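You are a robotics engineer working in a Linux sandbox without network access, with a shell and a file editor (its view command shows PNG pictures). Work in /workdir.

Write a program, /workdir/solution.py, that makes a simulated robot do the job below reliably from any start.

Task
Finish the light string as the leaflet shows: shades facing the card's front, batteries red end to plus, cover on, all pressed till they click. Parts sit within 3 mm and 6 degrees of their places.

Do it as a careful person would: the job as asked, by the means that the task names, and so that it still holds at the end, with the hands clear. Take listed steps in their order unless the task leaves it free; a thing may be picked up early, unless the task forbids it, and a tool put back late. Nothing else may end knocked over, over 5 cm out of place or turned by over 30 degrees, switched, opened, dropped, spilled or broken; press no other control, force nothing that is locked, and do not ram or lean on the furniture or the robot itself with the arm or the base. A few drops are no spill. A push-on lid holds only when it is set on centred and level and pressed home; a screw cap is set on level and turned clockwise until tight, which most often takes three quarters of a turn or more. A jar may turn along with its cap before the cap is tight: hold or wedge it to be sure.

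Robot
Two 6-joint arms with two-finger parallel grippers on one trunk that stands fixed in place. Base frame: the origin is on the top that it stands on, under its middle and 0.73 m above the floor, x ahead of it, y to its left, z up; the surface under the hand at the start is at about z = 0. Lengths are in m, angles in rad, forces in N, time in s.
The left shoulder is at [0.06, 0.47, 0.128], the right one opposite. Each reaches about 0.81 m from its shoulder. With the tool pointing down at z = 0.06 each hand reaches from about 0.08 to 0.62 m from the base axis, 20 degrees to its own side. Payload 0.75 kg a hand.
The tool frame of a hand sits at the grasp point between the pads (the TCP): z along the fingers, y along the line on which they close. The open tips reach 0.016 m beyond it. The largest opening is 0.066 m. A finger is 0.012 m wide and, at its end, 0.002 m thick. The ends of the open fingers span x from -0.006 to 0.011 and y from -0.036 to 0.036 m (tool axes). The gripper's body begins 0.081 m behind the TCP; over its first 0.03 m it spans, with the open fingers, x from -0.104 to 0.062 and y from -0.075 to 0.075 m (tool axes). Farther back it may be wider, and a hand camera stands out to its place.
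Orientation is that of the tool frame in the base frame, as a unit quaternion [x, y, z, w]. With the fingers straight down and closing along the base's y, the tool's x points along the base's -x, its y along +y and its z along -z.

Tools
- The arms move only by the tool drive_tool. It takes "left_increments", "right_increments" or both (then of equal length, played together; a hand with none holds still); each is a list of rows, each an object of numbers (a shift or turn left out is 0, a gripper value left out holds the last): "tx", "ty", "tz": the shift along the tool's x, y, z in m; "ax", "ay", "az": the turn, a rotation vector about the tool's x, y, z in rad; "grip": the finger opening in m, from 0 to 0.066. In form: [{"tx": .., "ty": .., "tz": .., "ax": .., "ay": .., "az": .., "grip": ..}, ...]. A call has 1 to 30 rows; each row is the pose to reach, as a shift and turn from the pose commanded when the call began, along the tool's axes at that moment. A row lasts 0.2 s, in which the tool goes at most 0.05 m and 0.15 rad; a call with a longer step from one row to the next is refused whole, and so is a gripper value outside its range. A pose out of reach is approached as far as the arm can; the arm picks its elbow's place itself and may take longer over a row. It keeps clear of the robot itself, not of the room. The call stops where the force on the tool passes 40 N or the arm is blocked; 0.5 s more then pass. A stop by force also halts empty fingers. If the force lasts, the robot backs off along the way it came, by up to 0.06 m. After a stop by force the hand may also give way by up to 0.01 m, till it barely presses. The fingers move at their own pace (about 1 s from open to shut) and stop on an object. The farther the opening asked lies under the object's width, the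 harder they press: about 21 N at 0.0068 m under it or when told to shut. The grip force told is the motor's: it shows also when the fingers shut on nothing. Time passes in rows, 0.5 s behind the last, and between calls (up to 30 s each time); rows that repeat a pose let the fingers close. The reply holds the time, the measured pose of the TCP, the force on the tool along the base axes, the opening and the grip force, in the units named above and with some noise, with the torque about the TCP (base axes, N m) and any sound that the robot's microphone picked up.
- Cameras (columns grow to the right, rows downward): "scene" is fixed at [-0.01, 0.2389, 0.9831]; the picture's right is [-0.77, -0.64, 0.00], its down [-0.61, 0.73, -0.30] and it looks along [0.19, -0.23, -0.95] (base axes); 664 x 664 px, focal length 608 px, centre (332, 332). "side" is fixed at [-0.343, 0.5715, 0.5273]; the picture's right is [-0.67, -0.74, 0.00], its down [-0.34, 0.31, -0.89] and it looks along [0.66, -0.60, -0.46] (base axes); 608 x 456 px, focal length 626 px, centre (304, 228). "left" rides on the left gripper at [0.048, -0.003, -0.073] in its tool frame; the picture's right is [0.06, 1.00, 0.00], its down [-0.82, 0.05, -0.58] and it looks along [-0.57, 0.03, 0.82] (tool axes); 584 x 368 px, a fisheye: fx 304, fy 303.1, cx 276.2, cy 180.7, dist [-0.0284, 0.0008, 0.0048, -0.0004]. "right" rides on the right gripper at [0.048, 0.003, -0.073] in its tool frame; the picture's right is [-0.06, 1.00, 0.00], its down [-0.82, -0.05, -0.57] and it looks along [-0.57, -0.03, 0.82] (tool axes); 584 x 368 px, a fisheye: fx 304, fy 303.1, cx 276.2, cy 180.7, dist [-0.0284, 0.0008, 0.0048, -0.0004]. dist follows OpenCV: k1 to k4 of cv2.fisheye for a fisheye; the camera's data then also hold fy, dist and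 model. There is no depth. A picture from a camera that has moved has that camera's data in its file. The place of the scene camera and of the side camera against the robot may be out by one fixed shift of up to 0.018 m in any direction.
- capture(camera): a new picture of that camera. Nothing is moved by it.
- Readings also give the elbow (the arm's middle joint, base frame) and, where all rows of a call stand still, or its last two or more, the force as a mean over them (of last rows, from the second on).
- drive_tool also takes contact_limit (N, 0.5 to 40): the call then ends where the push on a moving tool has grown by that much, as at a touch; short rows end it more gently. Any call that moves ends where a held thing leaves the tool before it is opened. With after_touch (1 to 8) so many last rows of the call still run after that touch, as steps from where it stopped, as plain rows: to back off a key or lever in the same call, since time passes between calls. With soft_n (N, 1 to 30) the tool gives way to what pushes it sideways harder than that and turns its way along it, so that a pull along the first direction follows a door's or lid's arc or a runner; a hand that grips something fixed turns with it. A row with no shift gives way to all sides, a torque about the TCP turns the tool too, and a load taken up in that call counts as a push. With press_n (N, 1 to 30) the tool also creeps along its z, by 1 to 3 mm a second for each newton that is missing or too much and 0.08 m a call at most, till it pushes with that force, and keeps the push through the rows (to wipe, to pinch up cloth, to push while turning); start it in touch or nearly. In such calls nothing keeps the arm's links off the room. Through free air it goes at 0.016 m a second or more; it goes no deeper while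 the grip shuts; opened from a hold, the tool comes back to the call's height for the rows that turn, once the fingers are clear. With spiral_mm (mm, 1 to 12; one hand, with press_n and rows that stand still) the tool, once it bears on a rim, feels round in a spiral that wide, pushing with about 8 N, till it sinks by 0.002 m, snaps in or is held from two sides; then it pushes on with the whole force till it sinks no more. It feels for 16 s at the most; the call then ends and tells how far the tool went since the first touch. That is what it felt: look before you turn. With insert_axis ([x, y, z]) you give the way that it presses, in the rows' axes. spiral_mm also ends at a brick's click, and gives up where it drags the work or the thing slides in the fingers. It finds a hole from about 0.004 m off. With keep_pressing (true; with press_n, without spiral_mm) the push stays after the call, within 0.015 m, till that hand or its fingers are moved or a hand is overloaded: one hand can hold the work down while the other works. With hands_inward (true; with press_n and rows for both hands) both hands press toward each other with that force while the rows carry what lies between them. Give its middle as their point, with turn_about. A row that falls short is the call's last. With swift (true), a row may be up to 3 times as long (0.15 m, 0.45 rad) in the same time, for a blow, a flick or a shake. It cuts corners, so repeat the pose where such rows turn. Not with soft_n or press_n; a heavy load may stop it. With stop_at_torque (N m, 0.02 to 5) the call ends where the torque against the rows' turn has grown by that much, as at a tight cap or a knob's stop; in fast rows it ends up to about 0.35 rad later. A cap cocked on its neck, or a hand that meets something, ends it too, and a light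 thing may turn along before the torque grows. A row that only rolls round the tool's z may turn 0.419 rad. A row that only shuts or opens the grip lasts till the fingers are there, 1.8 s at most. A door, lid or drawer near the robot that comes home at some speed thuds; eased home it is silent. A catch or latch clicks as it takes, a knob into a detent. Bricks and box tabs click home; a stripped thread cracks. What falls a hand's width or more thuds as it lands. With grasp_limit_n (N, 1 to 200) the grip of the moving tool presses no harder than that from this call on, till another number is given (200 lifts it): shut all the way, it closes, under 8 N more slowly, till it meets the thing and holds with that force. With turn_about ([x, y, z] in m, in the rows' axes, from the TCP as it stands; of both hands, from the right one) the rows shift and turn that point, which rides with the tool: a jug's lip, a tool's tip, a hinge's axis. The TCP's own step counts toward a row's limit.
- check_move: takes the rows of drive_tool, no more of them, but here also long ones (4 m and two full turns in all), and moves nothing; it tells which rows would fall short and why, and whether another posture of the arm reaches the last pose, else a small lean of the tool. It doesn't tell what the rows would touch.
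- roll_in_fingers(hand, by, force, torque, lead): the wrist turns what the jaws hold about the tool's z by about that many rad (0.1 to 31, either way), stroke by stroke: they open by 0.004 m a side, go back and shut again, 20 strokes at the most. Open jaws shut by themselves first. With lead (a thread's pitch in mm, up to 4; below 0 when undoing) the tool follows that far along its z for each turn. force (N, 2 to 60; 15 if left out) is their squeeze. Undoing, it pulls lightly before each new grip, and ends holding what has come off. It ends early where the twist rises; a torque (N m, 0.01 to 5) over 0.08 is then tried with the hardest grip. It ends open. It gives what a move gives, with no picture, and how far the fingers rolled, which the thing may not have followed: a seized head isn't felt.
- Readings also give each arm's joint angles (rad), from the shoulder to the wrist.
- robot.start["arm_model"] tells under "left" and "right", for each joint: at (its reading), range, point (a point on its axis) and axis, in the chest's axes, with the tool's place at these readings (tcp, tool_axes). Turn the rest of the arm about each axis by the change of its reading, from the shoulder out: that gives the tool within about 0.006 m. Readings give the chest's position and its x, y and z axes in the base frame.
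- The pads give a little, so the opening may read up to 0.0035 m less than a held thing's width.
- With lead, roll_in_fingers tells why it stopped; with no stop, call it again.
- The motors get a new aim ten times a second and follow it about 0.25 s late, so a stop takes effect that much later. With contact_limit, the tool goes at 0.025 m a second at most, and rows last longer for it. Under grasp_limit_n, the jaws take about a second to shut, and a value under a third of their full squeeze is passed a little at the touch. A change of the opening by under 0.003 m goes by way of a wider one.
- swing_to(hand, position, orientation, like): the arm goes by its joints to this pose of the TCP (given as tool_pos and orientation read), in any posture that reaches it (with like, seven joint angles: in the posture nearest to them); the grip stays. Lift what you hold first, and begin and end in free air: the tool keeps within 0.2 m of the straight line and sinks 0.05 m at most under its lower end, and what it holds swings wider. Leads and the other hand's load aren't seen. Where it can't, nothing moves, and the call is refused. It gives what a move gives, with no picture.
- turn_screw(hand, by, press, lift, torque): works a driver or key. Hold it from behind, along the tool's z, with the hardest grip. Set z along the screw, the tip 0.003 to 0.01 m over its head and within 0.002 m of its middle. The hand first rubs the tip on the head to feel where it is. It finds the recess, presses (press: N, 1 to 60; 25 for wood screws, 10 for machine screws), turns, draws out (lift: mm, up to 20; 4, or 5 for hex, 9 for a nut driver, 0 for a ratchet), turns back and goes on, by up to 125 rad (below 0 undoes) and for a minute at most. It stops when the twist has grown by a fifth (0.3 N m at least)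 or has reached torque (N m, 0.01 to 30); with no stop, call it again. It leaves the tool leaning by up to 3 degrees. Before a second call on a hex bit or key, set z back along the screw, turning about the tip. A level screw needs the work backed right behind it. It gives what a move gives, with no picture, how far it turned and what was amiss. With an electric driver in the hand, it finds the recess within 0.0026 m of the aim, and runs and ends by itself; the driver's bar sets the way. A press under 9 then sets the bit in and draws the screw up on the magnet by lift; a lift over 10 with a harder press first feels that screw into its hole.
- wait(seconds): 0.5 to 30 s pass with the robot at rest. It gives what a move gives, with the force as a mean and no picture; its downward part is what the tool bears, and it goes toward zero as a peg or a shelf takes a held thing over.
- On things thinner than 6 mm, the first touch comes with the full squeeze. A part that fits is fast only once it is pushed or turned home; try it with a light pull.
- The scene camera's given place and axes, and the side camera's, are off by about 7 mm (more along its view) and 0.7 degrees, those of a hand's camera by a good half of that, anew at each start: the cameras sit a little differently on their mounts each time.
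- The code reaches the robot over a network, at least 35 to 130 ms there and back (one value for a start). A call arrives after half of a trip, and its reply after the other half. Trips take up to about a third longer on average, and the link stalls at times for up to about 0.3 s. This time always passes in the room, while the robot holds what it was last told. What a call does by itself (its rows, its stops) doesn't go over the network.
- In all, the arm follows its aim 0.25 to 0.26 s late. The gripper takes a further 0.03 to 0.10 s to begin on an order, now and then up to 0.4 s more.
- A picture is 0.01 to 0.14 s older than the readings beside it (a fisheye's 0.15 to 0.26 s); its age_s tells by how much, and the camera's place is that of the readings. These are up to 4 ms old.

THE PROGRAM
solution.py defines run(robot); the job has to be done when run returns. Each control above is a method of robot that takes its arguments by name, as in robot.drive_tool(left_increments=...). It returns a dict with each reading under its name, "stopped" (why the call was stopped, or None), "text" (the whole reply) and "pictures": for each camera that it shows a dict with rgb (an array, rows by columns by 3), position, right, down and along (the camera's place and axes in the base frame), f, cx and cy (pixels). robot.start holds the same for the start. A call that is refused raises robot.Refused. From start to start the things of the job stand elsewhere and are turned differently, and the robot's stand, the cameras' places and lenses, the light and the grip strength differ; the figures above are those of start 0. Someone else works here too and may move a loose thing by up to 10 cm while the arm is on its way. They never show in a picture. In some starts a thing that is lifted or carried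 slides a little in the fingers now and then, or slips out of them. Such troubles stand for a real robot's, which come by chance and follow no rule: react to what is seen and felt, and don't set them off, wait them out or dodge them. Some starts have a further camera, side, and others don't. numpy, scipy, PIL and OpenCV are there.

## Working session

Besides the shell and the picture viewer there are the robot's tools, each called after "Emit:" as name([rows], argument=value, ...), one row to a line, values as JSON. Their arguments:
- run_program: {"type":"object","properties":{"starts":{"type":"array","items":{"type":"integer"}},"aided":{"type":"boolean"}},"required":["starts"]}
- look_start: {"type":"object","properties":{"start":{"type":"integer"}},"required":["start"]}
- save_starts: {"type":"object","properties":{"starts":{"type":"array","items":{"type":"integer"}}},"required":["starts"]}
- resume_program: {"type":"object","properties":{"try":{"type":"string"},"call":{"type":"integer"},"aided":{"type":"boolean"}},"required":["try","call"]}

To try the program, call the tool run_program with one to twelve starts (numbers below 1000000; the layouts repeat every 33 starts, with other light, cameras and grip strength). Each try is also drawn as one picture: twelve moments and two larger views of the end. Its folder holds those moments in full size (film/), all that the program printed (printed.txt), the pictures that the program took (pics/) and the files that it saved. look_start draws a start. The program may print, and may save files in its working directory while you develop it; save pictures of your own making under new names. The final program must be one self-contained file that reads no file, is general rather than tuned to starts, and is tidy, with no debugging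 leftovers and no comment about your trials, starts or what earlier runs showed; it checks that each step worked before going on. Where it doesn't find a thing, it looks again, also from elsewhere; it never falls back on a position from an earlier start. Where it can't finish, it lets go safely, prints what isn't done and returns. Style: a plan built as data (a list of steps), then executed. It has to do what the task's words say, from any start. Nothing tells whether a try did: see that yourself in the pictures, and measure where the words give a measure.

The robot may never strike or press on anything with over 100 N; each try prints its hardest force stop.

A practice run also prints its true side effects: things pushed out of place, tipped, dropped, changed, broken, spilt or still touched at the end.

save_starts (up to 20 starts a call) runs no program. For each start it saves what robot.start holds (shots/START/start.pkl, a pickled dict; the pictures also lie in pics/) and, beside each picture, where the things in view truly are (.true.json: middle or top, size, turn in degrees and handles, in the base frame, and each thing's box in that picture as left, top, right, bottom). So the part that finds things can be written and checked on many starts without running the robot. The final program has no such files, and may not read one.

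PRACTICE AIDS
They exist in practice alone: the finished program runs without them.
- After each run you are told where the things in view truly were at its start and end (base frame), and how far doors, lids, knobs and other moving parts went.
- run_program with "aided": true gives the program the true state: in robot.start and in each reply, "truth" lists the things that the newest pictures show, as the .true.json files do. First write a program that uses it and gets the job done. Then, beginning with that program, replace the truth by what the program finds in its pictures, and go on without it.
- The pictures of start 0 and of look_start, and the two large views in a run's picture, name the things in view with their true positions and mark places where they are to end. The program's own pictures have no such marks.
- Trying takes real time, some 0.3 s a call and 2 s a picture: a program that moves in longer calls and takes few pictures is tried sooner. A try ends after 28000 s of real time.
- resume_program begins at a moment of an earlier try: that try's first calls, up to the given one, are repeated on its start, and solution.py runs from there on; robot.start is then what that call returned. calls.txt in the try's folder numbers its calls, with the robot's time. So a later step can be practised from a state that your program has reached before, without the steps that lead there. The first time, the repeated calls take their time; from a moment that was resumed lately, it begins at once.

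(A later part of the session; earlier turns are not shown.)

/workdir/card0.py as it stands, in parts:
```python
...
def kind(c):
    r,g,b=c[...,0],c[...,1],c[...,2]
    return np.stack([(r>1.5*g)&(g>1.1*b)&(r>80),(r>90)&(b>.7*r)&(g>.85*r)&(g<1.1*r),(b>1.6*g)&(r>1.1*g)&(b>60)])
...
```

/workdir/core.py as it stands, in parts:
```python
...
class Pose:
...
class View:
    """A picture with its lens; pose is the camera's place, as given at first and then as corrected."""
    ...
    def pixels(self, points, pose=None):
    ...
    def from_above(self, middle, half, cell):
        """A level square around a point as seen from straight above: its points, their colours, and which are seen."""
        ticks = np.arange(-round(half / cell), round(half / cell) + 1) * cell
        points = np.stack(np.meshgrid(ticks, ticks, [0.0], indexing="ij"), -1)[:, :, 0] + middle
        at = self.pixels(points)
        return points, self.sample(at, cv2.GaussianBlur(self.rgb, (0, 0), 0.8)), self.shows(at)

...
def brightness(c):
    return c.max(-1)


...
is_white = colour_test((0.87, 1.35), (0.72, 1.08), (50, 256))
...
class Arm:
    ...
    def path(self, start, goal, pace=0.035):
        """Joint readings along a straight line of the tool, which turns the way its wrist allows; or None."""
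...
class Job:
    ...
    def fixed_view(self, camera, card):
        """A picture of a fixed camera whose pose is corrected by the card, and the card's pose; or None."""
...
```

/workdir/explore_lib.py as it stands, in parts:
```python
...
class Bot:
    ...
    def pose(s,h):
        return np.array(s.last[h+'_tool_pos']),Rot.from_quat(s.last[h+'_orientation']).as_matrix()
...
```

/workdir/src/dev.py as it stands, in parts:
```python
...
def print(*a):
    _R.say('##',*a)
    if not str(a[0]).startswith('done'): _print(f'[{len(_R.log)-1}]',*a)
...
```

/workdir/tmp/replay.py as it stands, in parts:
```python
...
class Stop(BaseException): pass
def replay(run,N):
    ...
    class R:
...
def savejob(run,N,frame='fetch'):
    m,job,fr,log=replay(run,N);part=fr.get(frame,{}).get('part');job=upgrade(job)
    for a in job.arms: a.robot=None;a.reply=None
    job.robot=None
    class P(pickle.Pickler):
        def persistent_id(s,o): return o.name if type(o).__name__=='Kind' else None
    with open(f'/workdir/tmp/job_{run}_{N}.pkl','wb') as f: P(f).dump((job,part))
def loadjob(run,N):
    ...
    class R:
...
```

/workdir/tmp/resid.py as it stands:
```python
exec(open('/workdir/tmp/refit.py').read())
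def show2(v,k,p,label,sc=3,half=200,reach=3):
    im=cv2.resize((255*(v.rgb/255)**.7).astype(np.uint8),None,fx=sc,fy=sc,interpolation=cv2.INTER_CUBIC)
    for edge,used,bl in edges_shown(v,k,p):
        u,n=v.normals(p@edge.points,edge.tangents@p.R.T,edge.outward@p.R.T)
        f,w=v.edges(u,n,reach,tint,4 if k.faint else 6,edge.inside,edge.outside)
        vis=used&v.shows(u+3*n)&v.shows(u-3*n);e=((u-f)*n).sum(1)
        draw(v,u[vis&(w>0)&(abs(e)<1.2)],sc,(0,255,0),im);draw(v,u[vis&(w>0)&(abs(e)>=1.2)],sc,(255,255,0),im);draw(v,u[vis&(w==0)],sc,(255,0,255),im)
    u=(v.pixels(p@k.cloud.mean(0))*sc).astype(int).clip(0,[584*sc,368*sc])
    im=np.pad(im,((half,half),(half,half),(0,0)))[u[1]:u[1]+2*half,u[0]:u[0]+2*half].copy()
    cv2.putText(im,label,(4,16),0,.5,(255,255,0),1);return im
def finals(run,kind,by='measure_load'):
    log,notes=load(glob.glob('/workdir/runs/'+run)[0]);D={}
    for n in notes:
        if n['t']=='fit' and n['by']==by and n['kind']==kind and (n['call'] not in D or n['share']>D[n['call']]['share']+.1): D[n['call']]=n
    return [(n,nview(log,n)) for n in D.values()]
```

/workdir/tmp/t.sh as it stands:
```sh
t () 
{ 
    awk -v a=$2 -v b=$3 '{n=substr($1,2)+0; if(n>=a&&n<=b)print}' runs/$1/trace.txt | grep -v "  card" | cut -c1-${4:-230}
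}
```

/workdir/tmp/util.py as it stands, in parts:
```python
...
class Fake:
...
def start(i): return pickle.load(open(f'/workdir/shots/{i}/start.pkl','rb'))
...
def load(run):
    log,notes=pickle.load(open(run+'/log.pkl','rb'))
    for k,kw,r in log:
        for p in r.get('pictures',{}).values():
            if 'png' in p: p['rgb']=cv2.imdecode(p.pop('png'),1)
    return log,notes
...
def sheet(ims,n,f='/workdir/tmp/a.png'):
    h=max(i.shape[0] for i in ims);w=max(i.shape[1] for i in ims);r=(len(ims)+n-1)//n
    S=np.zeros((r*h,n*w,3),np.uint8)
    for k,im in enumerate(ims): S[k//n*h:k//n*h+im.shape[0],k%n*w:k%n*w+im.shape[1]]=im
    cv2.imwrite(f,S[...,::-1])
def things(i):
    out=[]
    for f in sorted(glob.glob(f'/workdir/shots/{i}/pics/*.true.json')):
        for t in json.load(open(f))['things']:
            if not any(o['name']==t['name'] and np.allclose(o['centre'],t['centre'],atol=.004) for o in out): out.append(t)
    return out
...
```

View /workdir/runs/025_start2000/film.png

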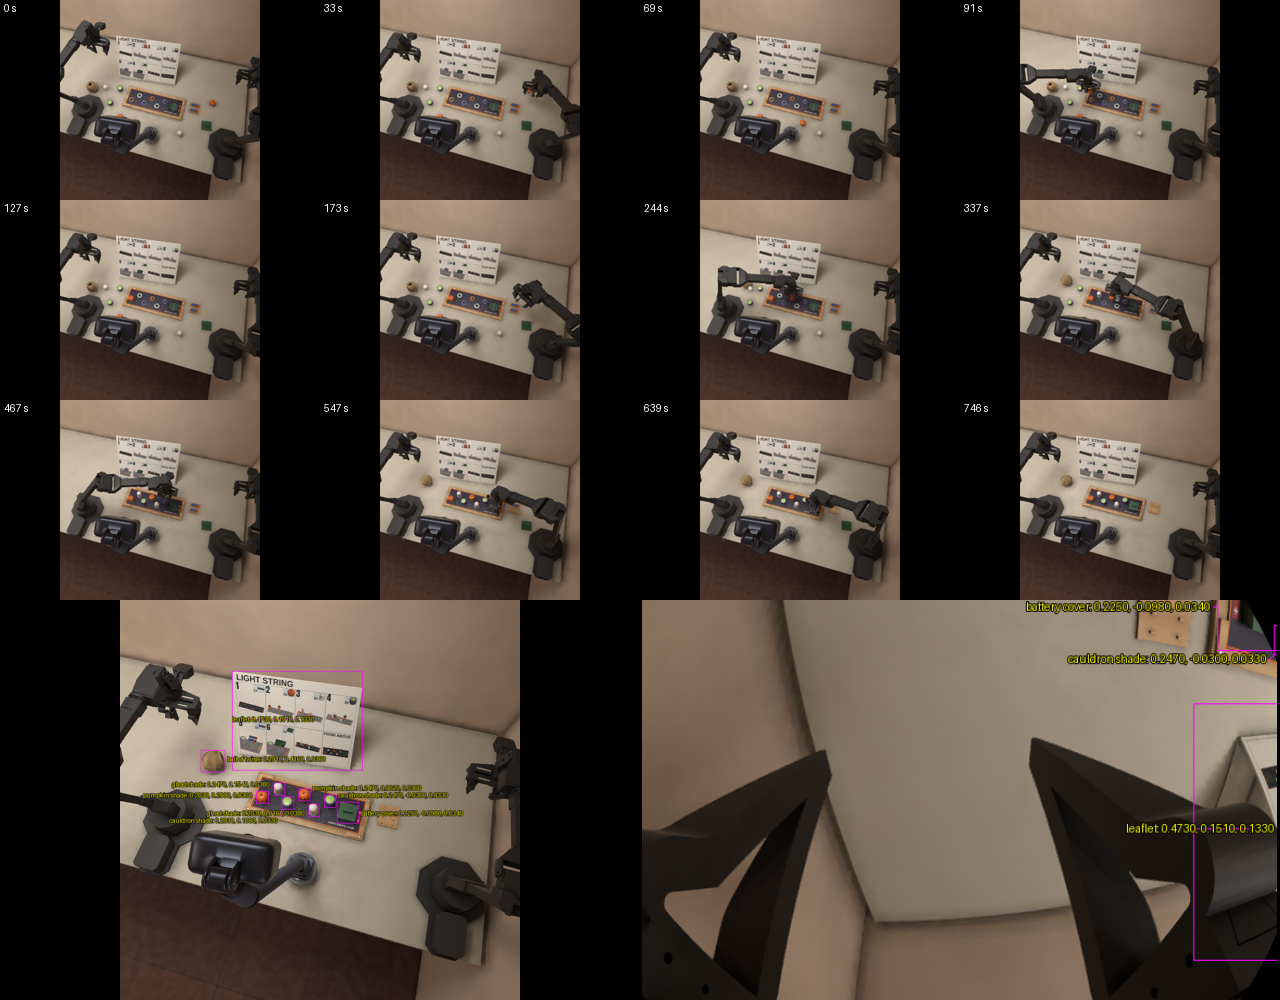

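```bash
cd /workdir && cat tmp/util.py && cat tmp/surv.py && ls shots | wc -l && ls shots/0 shots/0/pics
```

```text
import sys; sys.path.insert(0,'/workdir')
from core import *
import pickle,json,glob
np.set_printoptions(suppress=True,linewidth=170,precision=2)
class Fake:
    class Refused(Exception): pass
    def __init__(s,st): s.start=st
def start(i): return pickle.load(open(f'/workdir/shots/{i}/start.pkl','rb'))
def pic(f):
    d=json.load(open(f[:-4]+'.json'));d['rgb']=cv2.imread(f)[...,::-1];return d
def load(run):
    log,notes=pickle.load(open(run+'/log.pkl','rb'))
    for k,kw,r in log:
        for p in r.get('pictures',{}).values():
            if 'png' in p: p['rgb']=cv2.imdecode(p.pop('png'),1)
    return log,notes
def draw(v,pts,sc=2,col=(0,255,255),im=None,box=None):
    if im is None: im=cv2.resize(v.rgb.clip(0,255).astype(np.uint8),None,fx=sc,fy=sc,interpolation=cv2.INTER_CUBIC)
    for u in np.reshape(pts,(-1,2)):
        if np.isfinite(u).all() and abs(u).max()<3000: cv2.circle(im,tuple(((u+.5)*sc*16-8).astype(int).tolist()),14,col,-1,cv2.LINE_AA,4)
    return im
def sheet(ims,n,f='/workdir/tmp/a.png'):
    h=max(i.shape[0] for i in ims);w=max(i.shape[1] for i in ims);r=(len(ims)+n-1)//n
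    S=np.zeros((r*h,n*w,3),np.uint8)
    for k,im in enumerate(ims): S[k//n*h:k//n*h+im.shape[0],k%n*w:k%n*w+im.shape[1]]=im
    cv2.imwrite(f,S[...,::-1])
def things(i):
    out=[]
    for f in sorted(glob.glob(f'/workdir/shots/{i}/pics/*.true.json')):
        for t in json.load(open(f))['things']:
            if not any(o['name']==t['name'] and np.allclose(o['centre'],t['centre'],atol=.004) for o in out): out.append(t)
    return out
def named(i,n): return [t for t in things(i) if n in t['name']]
exec(open('/workdir/tmp/util.py').read())
import os,core
ids=[int(a) for a in sys.argv[2:]] or sorted(int(x) for x in os.listdir('/workdir/shots') if x.isdigit())
cam=sys.argv[1];ALL=sorted(int(x) for x in os.listdir('/workdir/shots') if x.isdigit())
cnt=[0]
_t=core.track_card
def tc(*a):
    r=_t(*a);cnt[0]=r[1];return r
core.track_card=tc
for i in ids:
    st=start(i);r=Fake(st);r.capture=lambda camera:st
    job=Job(r);f=job.fixed_view(cam,None)
    if not f: print(i,'NO CARD',cnt[0]);continue
    v,card=f
    T=things(i)+[t for j in ALL if j%33==i%33 for t in things(j)]
    tc_=np.array(([t['centre'] for t in T if 'card' in t['name']]+[[*(np.round((card.p[:2]-[.225,.04])/.05)*.05+[.225,.04]),0]])[0])
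    off=(card.p-tc_)*[1,1,0]
    toW=lambda p: card@((np.array(p)-tc_)*[1,1,0])
    lf,sc=match_leaflet(v,card);L=[t for t in T if t['name']=='leaflet'][0]
    a=np.radians(L['yaw']+90);foot=toW(np.array(L['centre'])-flat(a)*L['size'][1]/2)
    d=(lf.p-foot)@turn(UP*a)
    room=Room(card,lf);room.take_stock(v,card.p,.5)
    TT=[t for t in T if any(k.name in t['name'] for k in KINDS)]
    kn=lambda t:'cover' if 'cover' in t['name'] else t['name'].split()[0]
    err=[min([np.linalg.norm((toW(t['centre'])-p.pose.p)[:2]) for t in TT if kn(t)==p.kind.name]+[1]) for p in room.loose]
    false=[(p.kind.name,round(p.score,2),(p.pose.p[:2]*1000).round().tolist()) for p,e in zip(room.loose,err) if e>.025]
    miss=[k.name[:3] for k in KINDS for _ in range(k.count-sum(p.kind is k and e<=.025 for p,e in zip(room.loose,err)))]
    bad=cnt[0]<200 or abs(d[0])>.015 or abs(d[1])>.03 or abs(np.degrees(lf.yaw-card.yaw-a))>4 or false or miss
    if bad: print(i,'n',cnt[0],'off',(off[:2]*1000).round(),'yaw %.1f'%np.degrees(card.yaw),'leaf',(d[:2]*1000).round(),'%.0f %.2f'%(np.degrees(lf.yaw-card.yaw-a),sc),'maxerr %.0f'%(1000*max([e for e in err if e<=.025]+[0])),'miss',miss,'false',false,flush=True)
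80
shots/0:
pics
start.pkl

shots/0/pics:
000_left.json
000_left.png
000_left.true.json
000_right.json
000_right.png
000_right.true.json
000_scene.json
000_scene.png
000_scene.true.json
000_side.json
000_side.png
000_side.true.json
```

```bash
cd /workdir && rm -f tmp/a.png && cat > tmp/tw.py <<'E'
exec(open('/workdir/tmp/util.py').read())
import os
ALL=sorted(int(x) for x in os.listdir('/workdir/shots') if x.isdigit())
ims=[];D=[]
for i in ALL:
    T=things(i)+[t for j in ALL if j%33==i%33 for t in things(j)]
    tw=[t for t in T if 'twine' in t['name']]
    if not tw: print(i,'no twine');continue
    c=np.array(tw[0]['centre'])
    if i<33:
        d=min((np.linalg.norm((np.array(t['centre'])-c)[:2]),t['name'][:3]) for t in T if 'shade' in t['name'])
        D.append((round(d[0],3),d[1],c[:2].round(2).tolist()))
    v=View(start(i)['pictures']['scene'])
    u=v.pixels(c).round().astype(int)
    im=np.pad(v.rgb.astype(np.uint8),((200,200),(200,200),(0,0)))[u[1]+200-45:u[1]+200+45,u[0]+200-45:u[0]+200+45]
    if im.shape[:2]!=(90,90): im=np.zeros((90,90,3),np.uint8)
    im=cv2.resize(im,(120,120));cv2.putText(im,str(i),(2,12),0,.4,(255,255,0));ims.append(im)
print(sorted(D));print(tw[0])
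sheet(ims,10)
E
python3 tmp/tw.py
```

```text
[(np.float64(0.082), 'gho', [0.22, 0.42]), (np.float64(0.092), 'gho', [0.21, 0.5]), (np.float64(0.093), 'gho', [0.22, 0.5]), (np.float64(0.095), 'cau', [0.21, 0.44]), (np.float64(0.095), 'cau', [0.24, 0.45]), (np.float64(0.102), 'cau', [0.21, 0.41]), (np.float64(0.107), 'cau', [0.26, 0.42]), (np.float64(0.107), 'gho', [0.27, 0.5]), (np.float64(0.11), 'cau', [0.21, 0.41]), (np.float64(0.11), 'gho', [0.22, 0.47]), (np.float64(0.11), 'gho', [0.28, 0.5]), (np.float64(0.111), 'cau', [0.23, 0.41]), (np.float64(0.112), 'gho', [0.29, 0.43]), (np.float64(0.117), 'gho', [0.24, 0.46]), (np.float64(0.118), 'cau', [0.25, 0.44]), (np.float64(0.125), 'gho', [0.22, 0.45]), (np.float64(0.125), 'gho', [0.28, 0.38]), (np.float64(0.129), 'cau', [0.26, 0.49]), (np.float64(0.13), 'gho', [0.23, 0.53]), (np.float64(0.139), 'gho', [0.3, 0.41]), (np.float64(0.141), 'gho', [0.24, 0.48]), (np.float64(0.143), 'cau', [0.22, 0.44]), (np.float64(0.144), 'cau', [0.25, 0.44]), (np.float64(0.145), 'cau', [0.25, 0.49]), (np.float64(0.145), 'gho', [0.27, 0.43]), (np.float64(0.15), 'cau', [0.27, 0.48]), (np.float64(0.154), 'gho', [0.21, 0.5]), (np.float64(0.162), 'cau', [0.2, 0.41]), (np.float64(0.167), 'cau', [0.23, 0.4]), (np.float64(0.184), 'cau', [0.23, 0.51]), (np.float64(0.188), 'gho', [0.28, 0.5]), (np.float64(0.209), 'gho', [0.21, 0.4]), (np.float64(0.229), 'cau', [0.23, 0.44])]
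{'name': 'ball of twine', 'centre': [0.213, 0.409, 0.036], 'size': [0.074, 0.074, 0.072], 'yaw': -73.0, 'tilt': 0, 'foot_top_z': [0.0, 0.072], 'box': [432, -99, 561, 27]}
```

View /workdir/tmp/a.png

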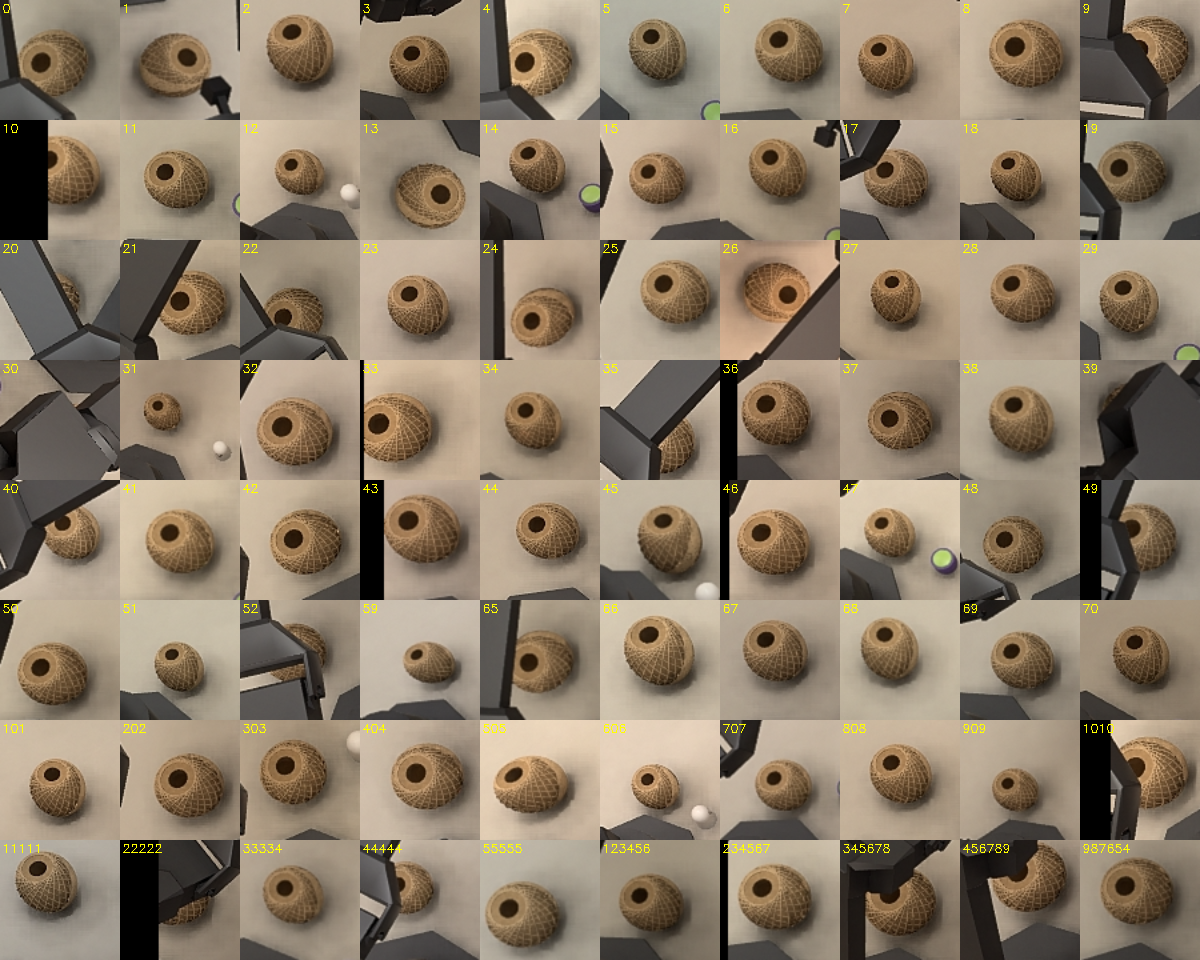

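```bash
cd /workdir && . tmp/t.sh; cat tmp/poses.py; for r in 024_start31 024_start4 024_start14 024_start0; do echo == $r; grep -n "\['\|##" runs/$r/trace.txt | grep -v "heard: snap\|stock\|done:" | cut -c1-330 | head -24; done
```

```text
import sys
A=sys.argv[1:]
exec(open('/workdir/tmp/util.py').read())
log,_=load(glob.glob('/workdir/runs/'+A[0])[0]);arm=A[1]
for i in range(int(A[2]),int(A[3])+1):
    k,kw,r=log[i]
    if k=='drive_tool' and arm+'_increments' in kw:
        R=Rotation.from_quat(r[arm+'_orientation']).as_matrix();P=Pose(R,np.array(r[arm+'_tool_pos']))
        print(i,len(kw[arm+'_increments']),(P.p*1000).round(),'yaw %.0f lean %.0f'%(np.degrees(wrap(P.yaw)),180-np.degrees(P.tilt)),np.array(r[arm+'_joint angles'])[JOINTS],np.array(r[arm+'_force']),(r['stopped'] or '')[:90],[x[:150] for x in r['text'].split('\n') if 'reach' in x])
    elif k=='check_move' and arm+'_increments' in kw and 'short' in r['text'] and len(A)>4: print(i,r['text'][:170])
== 024_start31
21:[39]     ['heard: thud']
22:[40]     ['heard: thud']
23:[40] ## fit a pumpkin on bulb 1: FORCED drop at [140. 249.  98.]
104:[151] ## fit a pumpkin on bulb 1: the left hand has no clear way to [0.3 0.5 0.2]
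250:[404] ## fit a pumpkin on bulb 1: the right hand was stopped: out of reach
253:[407] ## make the hands free: the right hand was stopped: out of reach
256:[410] ## make the hands free: the right hand was stopped: out of reach
259:[413] ## make the hands free: the right hand was stopped: out of reach
262:[416] ## make the hands free: the right hand was stopped: out of reach
309:[511] ## fit a pumpkin on bulb 1: the right hand was stopped: out of reach
312:[514] ## make the hands free: the right hand was stopped: out of reach
315:[517] ## make the hands free: the right hand was stopped: out of reach
318:[520] ## make the hands free: the right hand was stopped: out of reach
321:[523] ## make the hands free: the right hand was stopped: out of reach
322:[526] ## NOT DONE: fit a pumpkin on bulb 1
323:[526] ## NOT DONE: fit a pumpkin on bulb 4
324:[526] ## NOT DONE: fit a ghost on bulb 2
325:[526] ## NOT DONE: fit a ghost on bulb 5
326:[526] ## NOT DONE: fit a cauldron on bulb 3
327:[526] ## NOT DONE: fit a cauldron on bulb 6
328:[526] ## NOT DONE: fit the rear battery
329:[526] ## NOT DONE: fit the front battery
330:[526] ## NOT DONE: fit the cover
== 024_start4
49:[96] ## fit a pumpkin on bulb 4: FORCED drop at [145. -19.  98.]
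197:[414] ## fit a cauldron on bulb 3: the left hand was stopped: out of reach
209:[451] ## fit a cauldron on bulb 3: FORCED drop at [258. 109.  69.]
247:[523] ## fit a cauldron on bulb 6: FORCED drop at [301. -26.  71.]
332:[726] ## fit the cover: FORCED drop at [ 104. -184.   51.]
== 024_start14
21:[37] ## fit a pumpkin on bulb 1: FORCED drop at [144. 162.  97.]
64:[132] ## fit a pumpkin on bulb 4: FORCED drop at [ 382. -396.   79.]
140:[276] ## fit a ghost on bulb 5: FORCED drop at [ 266. -100.   99.]
179:[348] ## fit a ghost on bulb 5: no loose ghost is to be seen
202:[393] ## fit a ghost on bulb 5: row 1 steps farther than a row can; nothing moved
241:[468] ## fit a ghost on bulb 5: no loose ghost is to be seen
243:[472] ## NOT DONE: fit a ghost on bulb 5
244:[472] ## NOT DONE: fit a cauldron on bulb 3
245:[472] ## NOT DONE: fit a cauldron on bulb 6
246:[472] ## NOT DONE: fit the rear battery
247:[472] ## NOT DONE: fit the front battery
248:[472] ## NOT DONE: fit the cover
== 024_start0
31:[48] ## fit a pumpkin on bulb 1: FORCED drop at [291. 250.  96.]
105:[209] ## fit a ghost on bulb 2: FORCED drop at [350. 179.  99.]
154:[314] ## fit a ghost on bulb 5: FORCED drop at [269. -25.  71.]
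157:[317] ## make the hands free: the right hand was stopped: stopped in row 3 (right hand): the held thing left the tool; the commanded pose is now the measured one
196:[388] ## fit a ghost on bulb 5: no loose ghost is to be seen
235:[459] ## fit a ghost on bulb 5: no loose ghost is to be seen
290:[555] ## fit a ghost on bulb 5: the right hand has no clear way to [ 0.3 -0.5  0.2]
292:[557] ## take the hands away: the right hand has no clear way to [ 0.3 -0.5  0.2]
293:[557] ## NOT DONE: fit a ghost on bulb 5
294:[557] ## NOT DONE: fit a cauldron on bulb 3
295:[557] ## NOT DONE: fit a cauldron on bulb 6
296:[557] ## NOT DONE: fit the rear battery
297:[557] ## NOT DONE: fit the front battery
298:[557] ## NOT DONE: fit the cover
```

```bash
cd /workdir && grep -h '\["' runs/024_start{31,4,14}/trace.txt | cut -c1-420 | head -12; echo; python3 tmp/poses.py 024_start31 right 392 412 1; echo;  python3 tmp/poses.py 024_start31 left 140 153 1; echo; python3 tmp/poses.py 024_start0 right 540 557 1; echo; python3 tmp/poses.py 024_start4 left 405 420 1
```

```text
[261]     ["right hand out of reach, approached as far as the arm can: row 22 (row 22: the arm would meet the robot's body; short by 0.008 m and 0.035 rad)"]
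[263]     ["right hand out of reach, approached as far as the arm can: row 1 (row 1: the arm would meet the robot's body; short by 0.007 m and 0.105 rad)"]
[265]     ["right hand out of reach, approached as far as the arm can: row 1 (row 1: the arm would meet the robot's body; short by 0.007 m and 0.105 rad)"]
[267]     ["right hand out of reach, approached as far as the arm can: row 1 (row 1: the arm would meet the robot's body; short by 0.008 m and 0.105 rad)"]
[404]     ["right hand out of reach, approached as far as the arm can: row 1 (row 1: the arm would meet the robot's body; short by 0.003 m and 0.0 rad)"]
[407]     ["right hand out of reach, approached as far as the arm can: row 1 (row 1: the arm would meet the robot's body; short by 0.015 m and 0.017 rad)"]
[410]     ["right hand out of reach, approached as far as the arm can: row 1 (row 1: the arm would meet the robot's body; short by 0.014 m and 0.017 rad)"]
[413]     ["right hand out of reach, approached as far as the arm can: row 1 (row 1: the arm would meet the robot's body; short by 0.014 m and 0.017 rad)"]
[416]     ["right hand out of reach, approached as far as the arm can: row 1 (row 1: the arm would meet the robot's body; short by 0.014 m and 0.017 rad)"]
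[511]     ["right hand out of reach, approached as far as the arm can: row 1 (row 1: the arm would meet the robot's body; short by 0.004 m and 0.0 rad)"]
[514]     ["right hand out of reach, approached as far as the arm can: row 1 (row 1: the arm would meet the robot's body; short by 0.013 m and 0.017 rad)"]
[517]     ["right hand out of reach, approached as far as the arm can: row 1 (row 1: the arm would meet the robot's body; short by 0.014 m and 0.017 rad)"]

395 26 [ 316. -317.  139.] yaw 44 lean 3 [ 0.57 -0.16  2.05 -0.04  1.24 -0.18] [-1.9 -2.1 -1.5]  []
396 15 [ 184. -361.   57.] yaw 18 lean 34 [ 0.6  -0.01  2.34  0.1   1.4   0.25] [-3.4 -0.9  0.8]  []
398 3 [ 186. -360.   53.] yaw 18 lean 34 [ 0.6  -0.    2.34  0.1   1.38  0.25] [ 0.8 -0.1  2.1]  []
399 3 [ 181. -362.   52.] yaw 18 lean 34 [ 0.6  -0.    2.36  0.11  1.38  0.25] [ 0.  -0.5  1.5]  []
400 4 [ 159. -368.   34.] yaw 18 lean 35 [ 0.62 -0.01  2.45  0.13  1.29  0.25] [ 3.6  1.  -2.1]  []
401 3 [ 159. -368.   34.] yaw 18 lean 35 [ 0.62 -0.01  2.45  0.13  1.29  0.25] [ 3.6  0.9 -1.4]  []
402 3 [ 158. -368.   34.] yaw 18 lean 35 [ 0.62 -0.01  2.45  0.13  1.29  0.25] [ 2.7  0.8 -1.9]  []
403 3 [ 158. -368.   34.] yaw 18 lean 35 [ 0.62 -0.01  2.45  0.13  1.29  0.25] [ 3.2  1.1 -1.2]  []
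404 3 [ 158. -368.   34.] yaw 18 lean 35 [ 0.63 -0.01  2.45  0.13  1.29  0.25] [ 2.2 -0.7 -1.7]  ["right hand out of reach, approached as far as the arm can: row 1 (row 1: the arm would meet the robot's body; short by 0.003 m and 0.0 rad)"]
406 3 [ 158. -368.   34.] yaw 18 lean 35 [ 0.63 -0.01  2.45  0.13  1.29  0.25] [ 1.8  1.5 -0.5]  []
407 7 [ 158. -368.   34.] yaw 18 lean 35 [ 0.63 -0.01  2.45  0.13  1.29  0.25] [1.1 0.5 0.5]  ["right hand out of reach, approached as far as the arm can: row 1 (row 1: the arm would meet the robot's body; short by 0.015 m and 0.017 rad)"]
409 3 [ 158. -368.   34.] yaw 18 lean 35 [ 0.63 -0.01  2.45  0.13  1.29  0.25] [ 0.6  1.2 -1. ]  []
410 7 [ 158. -368.   34.] yaw 18 lean 35 [ 0.63 -0.01  2.45  0.13  1.29  0.25] [ 1.   1.2 -0.7]  ["right hand out of reach, approached as far as the arm can: row 1 (row 1: the arm would meet the robot's body; short by 0.014 m and 0.017 rad)"]
412 3 [ 158. -368.   34.] yaw 18 lean 35 [ 0.63 -0.01  2.45  0.13  1.29  0.25] [ 1.4  0.5 -0.8]  []

140 left hand would fall short: row 12, 13 (row 12: the arm would meet the robot's body; short by 0.007 m and 0.0 rad; no clear posture reaches the last pose from here; it do
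141 left hand would fall short: row 9, 10, 11, 12 (row 9: the arm would meet the robot's body; short by 0.007 m and 0.14 rad; no clear posture reaches the last pose from here
142 left hand would fall short: row 13, 14 (row 13: the arm would meet the robot's body; short by 0.014 m and 0.0 rad; no clear posture reaches the last pose from here; it do
143 left hand would fall short: row 14, 15 (row 14: the arm would meet the robot's body; short by 0.007 m and 0.0 rad; no clear posture reaches the last pose from here; it do
144 left hand would fall short: row 18 (row 18: the arm would meet the robot's body; short by 0.008 m and 0.0 rad; no clear posture reaches the last pose from here; it does w
145 left hand would fall short: row 11 (row 11: the arm would meet the robot's body; short by 0.005 m and 0.0 rad; no clear posture reaches the last pose from here; it does w
146 left hand would fall short: row 12 (row 12: the arm would meet the robot's body; short by 0.011 m and 0.0 rad; no clear posture reaches the last pose from here; it does w
148 20 [-186.  434.  102.] yaw 151 lean 1 [ 2.98 -0.27  2.29  0.02  1.11 -0.68] [-4.9 -0.2  0.2]  []
150 left hand would fall short: row 1, 2, 3, 4, 5, 6, 7, 8, 9, 10, 11, 12, 13, 14, 15, 16 (row 1: the arm would meet the robot's body; short by 0.024 m and 0.087 rad; another
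151 left hand would fall short: row 1, 2, 3, 4, 5, 6, 7, 8, 9, 10, 11, 12, 13, 14, 15, 16 (row 1: the arm would meet the robot's body; short by 0.022 m and 0.105 rad; another
152 3 [-186.  434.  102.] yaw 151 lean 1 [ 2.98 -0.27  2.29  0.02  1.11 -0.68] [-0.1 -1.2 -0.2]  []

541 26 [ 311. -308.  139.] yaw 122 lean 0 [ 0.57 -0.15  2.04  0.01  1.25 -1.57] [ 2.6  1.5 -0.4]  []
542 25 [ 191. -486.   49.] yaw 162 lean 32 [-0.18 -0.11  2.48  0.04  1.33 -3.02] [0.6 0.3 1.9]  []
545 26 [  55. -249.  111.] yaw -107 lean 1 [ 1.6  -0.38  2.36 -0.01  1.16 -2.81] [0.3 3.4 0.1]  []
546 4 [ -10. -274.   96.] yaw -94 lean 1 [ 1.92 -0.38  2.41 -0.    1.13 -2.72] [-1.   1.   1.9]  []
548 right hand would fall short: row 17, 18 (row 17: the arm would meet the robot's body; short by 0.004 m and 0.017 rad; no clear posture reaches the last pose from here)
549 right hand would fall short: row 16, 17 (row 16: the arm would meet the robot's body; short by 0.004 m and 0.017 rad; no clear posture reaches the last pose from here)
550 right hand would fall short: row 18, 19 (row 18: the arm would meet the robot's body; short by 0.006 m and 0.0 rad; no clear posture reaches the last pose from here)
552 26 [-113. -226.  138.] yaw 141 lean 2 [ 2.2  -0.13  2.03 -0.02  1.26 -0.26] [ 3.4 -2.6 -0.7]  []
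553 26 [ -94. -304.  119.] yaw 3 lean 1 [ 2.31 -0.38  2.33  0.01  1.18  2.25] [-2.3  2.9  0. ]  []
554 4 [ -81. -356.  101.] yaw 11 lean 0 [ 2.47 -0.51  2.49 -0.01  1.16  2.28] [-2.   3.4  1.1]  []
557 3 [ -81. -356.  101.] yaw 11 lean 0 [ 2.47 -0.51  2.49 -0.01  1.16  2.28] [ 0.9 -0.5 -0.2]  []

405 left hand would fall short: row 18, 19, 20, 21, 22 (row 18: the arm would meet the robot's body; short by 0.026 m and 0.0 rad; no clear posture reaches the last pose from
406 left hand would fall short: row 6, 7, 8, 9, 10 (row 6: the arm would meet the robot's body; short by 0.048 m and 0.0 rad; no clear posture reaches the last pose from here
407 left hand would fall short: row 19, 20, 21, 22, 23, 24 (row 19: the arm would meet the robot's body; short by 0.004 m and 0.0 rad; no clear posture reaches the last pose 
408 left hand would fall short: row 15, 16, 17, 18, 19, 20 (row 15: the arm would meet the robot's body; short by 0.004 m and 0.0 rad; no clear posture reaches the last pose 
411 11 [175. 360.  68.] yaw -19 lean 3 [ 0.74 -0.49  2.6   0.02  1.08  0.4 ] [-0.3 -0.7  2.6]  []
413 3 [172. 363.  63.] yaw -19 lean 2 [ 0.74 -0.5   2.62  0.01  1.06  0.4 ] [ 2.5 -2.  -0.4]  []
414 5 [172. 363.  38.] yaw -19 lean 2 [ 0.75 -0.43  2.68  0.02  0.93  0.4 ] [ 1.9 -0.5  3.1]  ["left hand out of reach, approached as far as the arm can: row 3 (row 3: the arm would meet the robot's body; short by 0.007 m and 0.0 rad)"]
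415 3 [172. 363.  38.] yaw -19 lean 2 [ 0.74 -0.43  2.68  0.02  0.93  0.4 ] [ 1.  -1.2  3.9]  []
416 6 [171. 365.  91.] yaw -19 lean 3 [ 0.74 -0.56  2.56  0.02  1.2   0.4 ] [-0.6 -0.4 -3.1]  []
418 left hand would fall short: row 6, 7, 8, 9, 10 (row 6: the arm would meet the robot's body; short by 0.027 m and 0.0 rad; no clear posture reaches the last pose from here
419 left hand would fall short: row 16, 17, 18, 19, 20 (row 16: the arm would meet the robot's body; short by 0.029 m and 0.0 rad; no clear posture reaches the last pose from
420 left hand would fall short: row 12, 13, 14, 15, 16 (row 12: the arm would meet the robot's body; short by 0.028 m and 0.0 rad; no clear posture reaches the last pose from
```

```bash
cd /workdir && cat > tmp/tw2.py <<'E'
exec(open('/workdir/tmp/util.py').read())
import os,types
ALL=sorted(int(x) for x in os.listdir('/workdir/shots') if x.isdigit())
if not os.path.exists('tmp/ov.pkl'):
    O={}
    for i in ALL:
        st=start(i);r=Fake(st);r.capture=lambda camera:st
        f=Job(r).fixed_view('scene',None)
        T=things(i)+[t for j in ALL if j%33==i%33 for t in things(j)]
        v,card=f
        tc_=np.array(([t['centre'] for t in T if 'card' in t['name']]+[[*(np.round((card.p[:2]-[.225,.04])/.05)*.05+[.225,.04]),0]])[0])
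        tw=card@((np.array([t for t in T if 'twine' in t['name']][0]['centre'])-tc_)*[1,1,0])
        O[i]=((v.pose.R,v.pose.p),(card.R,card.p),tw)
    pickle.dump(O,open('tmp/ov.pkl','wb'))
O=pickle.load(open('tmp/ov.pkl','rb'))
A=[];B=[]
for i in ALL:
    v=View(start(i)['pictures']['scene']);v.pose=Pose(*O[i][0]);card=Pose(*O[i][1]);tw=O[i][2]
    p,c,s=v.from_above([*tw[:2],.036],.07,.002);d=np.linalg.norm((p-tw)[...,:2],axis=-1)
    ok=s&(brightness(c)>70)
    def q(m):
        x=c[m];return np.r_[np.percentile(x[:,0]/x[:,1],[10,90]),np.percentile(x[:,2]/x[:,1],[10,90])]
    if (ok&(d<.03)).mean()>.1: A.append(q(ok&(d<.03)));B.append(q(ok&(d>.05)&is_white(c)))
for X in (A,B): print(np.percentile(X,[0,5,50,95,100],axis=0))
E
python3 tmp/tw2.py
```

```text
Traceback (most recent call last):
  File "/workdir/tmp/tw2.py", line 10, in <module>
    v,card=f
    ^^^^^^
TypeError: cannot unpack non-iterable NoneType object
```

```bash
cd /workdir && python3 - <<'E'
s=open('tmp/tw2.py').read()
s=s.replace("        v,card=f\n","        if not f: print('no card',i);continue\n        v,card=f\n").replace("A=[];B=[]\nfor i in ALL:","A=[];B=[]\nfor i in O:")
open('tmp/tw2.py','w').write(s)
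E
python3 tmp/tw2.py
```

```text
no card 30
[[0.99 1.   0.61 0.67]
 [1.19 1.26 0.62 0.69]
 [1.26 1.33 0.65 0.71]
 [1.29 1.37 0.68 0.76]
 [1.38 1.46 0.99 1.01]]
[[1.   1.02 0.82 0.84]
 [1.03 1.06 0.84 0.86]
 [1.08 1.11 0.87 0.89]
 [1.12 1.14 0.9  0.98]
 [1.15 1.22 0.92 1.01]]
```

```bash
cd /workdir && . tmp/t.sh; grep -n "##\|STUDY\|locate\|GIVE\|PICK" runs/024_start39/trace.txt | cut -c1-200 | sed -n 14,50p; cat tmp/replay.py tmp/loc2.py tmp/sub.py
```

```text
54:[108]    locate True pumpkin share 0.88 moved [ 0.  -3.6  0.8 -1.9] at [ 380.9 -395.7   -1.9] yaw 0.0
57:[111]    locate True pumpkin share 0.78 moved [-0.  -1.5  1.6  1.7] at [ 379.4 -394.1   -0.2] yaw -28.0
58:[112] PICK pumpkin [ 379.4 -394.1   -0.2] yaw -28.0 right [ 379.4 -394.1   -0.2] yaw -28.0 [0. 0. 0. 0.]
60:[115]    locate True pumpkin share 0.83 moved [ 0.   0.  -1.8 -0.7] at [ 379.4 -395.9   -0.9] yaw -28.0
63:[131] ## fit a pumpkin on bulb 4: FORCED drop at [ 381. -397.   59.]
68:[138] STUDY right pumpkin [ 384.6 -392.6    0. ] yaw 0.0
70:[141]    locate True pumpkin share 0.82 moved [-0.   1.3  0.8 -1.3] at [ 385.8 -391.8   -1.3] yaw -0.0
73:[144]    locate True pumpkin share 0.82 moved [ 0.  -1.2  2.6  1.9] at [ 384.6 -389.1    0.5] yaw -27.1
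74:[145] PICK pumpkin [ 384.6 -389.1    0.5] yaw -27.1 right [ 384.6 -389.1    0.5] yaw -27.1 [0. 0. 0. 0.]
76:[148]    locate True pumpkin share 0.82 moved [-0.  -0.9 -2.5 -0.8] at [ 383.7 -391.6   -0.3] yaw -27.1
94:[195] ## done: fit a pumpkin on bulb 4
95:[195] STUDY left ghost [222.6 333.4   0. ] yaw 0.0
97:[200]    locate True ghost share 0.75 moved [ 0.  -2.5 -2.5  1.3] at [220.1 331.    1.3] yaw 0.0
99:[201] PICK ghost [220.1 331.    1.3] yaw 46.8 left [220.1 331.    1.3] yaw 46.8 [0. 0. 0. 0.]
101:[204]    locate True ghost share 0.82 moved [-0.   1.5  0.9 -2.6] at [221.6 331.9  -1.3] yaw 46.8
105:[217] ## fit a ghost on bulb 2: FORCED drop at [235. 266. 100.]
109:[222] STUDY left ghost [240.6 263.4   0. ] yaw 0.0
111:[225]    locate True ghost share 0.81 moved [  0.1 -12.9 -13.3  17.2] at [227.6 250.1  17.2] yaw 61.4 TILT 97
113:[228]    locate True ghost share 0.77 moved [18.  -2.2 -2.8 -2. ] at [225.4 247.3  15.2] yaw 63.5 TILT 97
114:[228] GIVE_UP ghost [225.4 247.3  15.2] yaw 63.5 TILT 97
117:[231] ## fit a ghost on bulb 2: the ghost cannot be gripped where it is
119:[233] STUDY left ghost [240.6 263.4   0. ] yaw 0.0
121:[236]    locate True ghost share 0.84 moved [ 44.9 -13.4 -13.4  17.5] at [227.1 250.   17.5] yaw 60.3 TILT 96
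123:[239]    locate True ghost share 0.80 moved [ 7.9 -2.  -2.6 -2.4] at [225.1 247.4  15.2] yaw 61.9 TILT 97
124:[239] GIVE_UP ghost [225.1 247.4  15.2] yaw 61.9 TILT 97
127:[242] ## fit a ghost on bulb 2: the ghost cannot be gripped where it is
129:[244] STUDY left ghost [240.6 263.4   0. ] yaw 0.0
131:[247]    locate True ghost share 0.83 moved [-26.6 -13.1 -13.4  17.2] at [227.4 250.1  17.2] yaw 61.3 TILT 96
133:[250]    locate True ghost share 0.81 moved [23.3 -1.9 -2.5 -1.6] at [225.5 247.6  15.6] yaw 64.0 TILT 97
134:[250] GIVE_UP ghost [225.5 247.6  15.6] yaw 64.0 TILT 97
137:[253] ## fit a ghost on bulb 2: the ghost cannot be gripped where it is
139:[255] ## NOT DONE: fit a ghost on bulb 2
140:[255] ## NOT DONE: fit a ghost on bulb 5
141:[255] ## NOT DONE: fit a cauldron on bulb 3
142:[255] ## NOT DONE: fit a cauldron on bulb 6
143:[255] ## NOT DONE: fit the rear battery
144:[255] ## NOT DONE: fit the front battery
# replay(run,N): runs that run's own solution.py on its logged replies up to call N; returns (module dict, job, frames)
exec(open('/workdir/tmp/util.py').read())
import types
class Stop(BaseException): pass
def replay(run,N):
    run=glob.glob(f'/workdir/runs/{run}')[0];log,_=load(run)
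    m=types.ModuleType('sol');sys.modules['sol']=m
    exec(open(run+'/solution.py').read().split('# ======== dev harness')[0],m.__dict__)
    m.print=lambda *a:None
    class R:
        Refused=Fake.Refused;start=log[0][2];i=0;free=False
        def __getattr__(s,k):
            def f(**kw):
                if s.free: return {'text':'ok'}
                s.i+=1
                if s.i>N: raise Stop
                assert log[s.i][0]==k,(s.i,k,log[s.i][0]);return log[s.i][2]
            return f
    r=R();src=open(run+'/solution.py').read()
    if 'FORCED' in src:
        drops=[int(l[1:l.index(']')]) for l in open(run+'/trace.txt') if 'FORCED' in l];dr=m.Arm.drive
        def lossy(arm,aims,grip=None,touching=False):
            if r.i+3 in drops and arm.load and grip is None and not touching:
                dr(arm,aims[:len(log[r.i+1][1][arm.name+'_increments'])-2]);dr(arm,[arm.aim],min(arm.width+.007,m.OPEN),True);dr(arm,[arm.aim],0,True);raise m.Trouble('forced')
            return dr(arm,aims,grip,touching)
        m.Arm.drive=lossy
    for l in src.split('\n'):
        if l.startswith('PLAN[1:7]'): exec(l,m.__dict__)
    try: m.run(r)
    except Stop:
        tb=sys.exc_info()[2];fr={}
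        while tb: fr[tb.tb_frame.f_code.co_name]=tb.tb_frame.f_locals;tb=tb.tb_next
    r.free=True
    return m,fr['run']['job'],fr,log

def upgrade(job):
    """The replayed job with the classes of the present core.py."""
    import core;K={k.name:k for k in core.KINDS};seen=set()
    def up(o):
        if type(o).__name__=='Kind': return K[o.name]
        if id(o) in seen: return o
        seen.add(id(o))
        if isinstance(o,list): o[:]=[up(x) for x in o]
        elif isinstance(o,(tuple,set)): return type(o)(up(x) for x in o)
        elif type(o).__module__=='sol' and hasattr(core,type(o).__name__):
            o.__class__=getattr(core,type(o).__name__)
            for k,v in list(o.__dict__.items()):
                if k not in('robot','reply','model'): o.__dict__[k]=up(v)
        return o
    return up(job)
def savejob(run,N,frame='fetch'):
    m,job,fr,log=replay(run,N);part=fr.get(frame,{}).get('part');job=upgrade(job)
    for a in job.arms: a.robot=None;a.reply=None
    job.robot=None
    class P(pickle.Pickler):
        def persistent_id(s,o): return o.name if type(o).__name__=='Kind' else None
    with open(f'/workdir/tmp/job_{run}_{N}.pkl','wb') as f: P(f).dump((job,part))
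def loadjob(run,N):
    class U(pickle.Unpickler):
        def persistent_load(s,n): return {k.name:k for k in KINDS}[n]
    job,part=U(open(f'/workdir/tmp/job_{run}_{N}.pkl','rb')).load()
    class R:
        def check_move(s,**k): return {'text':'ok'}
    job.robot=R()
    for a in job.arms: a.robot=job.robot
    job.make_room=lambda arm:None
    return job,part
# loc2.py RUN:call,call ... : crops with the best fit of each picture
import sys
ARGS=sys.argv[1:]
exec(open('/workdir/tmp/resid.py').read())
K={k.name:k for k in KINDS};ims=[]
for a in ARGS:
    RUN,calls=a.split(':');log,notes=load(glob.glob('/workdir/runs/'+RUN)[0])
    for c in map(int,calls.split(',')):
        N=[n for n in notes if n['t']=='fit' and n['call']==c]
        if N:
            n=max(N,key=lambda n:n['share']);v=nview(log,n)
            ims.append(show2(v,K[n['kind']],Pose(*n['pose']),f"{RUN[9:]} {c} {n['by'][:4]} {n['share']:.2f}",sc=2,half=150))
        else:
            im=list(log[c][2]['pictures'].values())[0]['rgb'];s=300/max(im.shape[:2]);im=cv2.resize(im,None,fx=s,fy=s,interpolation=cv2.INTER_AREA);cv2.putText(im,f'{RUN[9:]} {c}',(4,16),0,.5,(255,255,0),1);ims.append(im)
sheet(ims,5)
def sub(p,*pairs):
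    p='/workdir/src/'+p;s=open(p).read()
    for a,b in zip(pairs[::2],pairs[1::2]):
        assert a in s,(p,a);s=s.replace(a,b)
    open(p,'w').write(s)
```

```bash
cd /workdir && rm -f tmp/a.png && python3 tmp/loc2.py 024_start39:225,228 && python3 - <<'E'
exec(open('/workdir/tmp/replay.py').read())
savejob('024_start39',228)
job,part=loadjob('024_start39',228)
print(part.pose.p,part.pose.R[:,2],[(p.kind.name,p.pose.p.round(3)) for p in job.room.loose])
E
```

```text
[0.23 0.25 0.02] [ 0.58  0.8  -0.13] [('cover', array([ 0.04, -0.3 ,  0.  ])), ('cauldron', array([0.14, 0.31, 0.  ])), ('cauldron', array([0.28, 0.25, 0.  ])), ('battery', array([ 0.23, -0.3 ,  0.  ])), ('battery', array([ 0.27, -0.3 ,  0.  ])), ('ghost', array([ 0.14, -0.26,  0.  ])), ('ghost', array([0.23, 0.25, 0.01]))]
```

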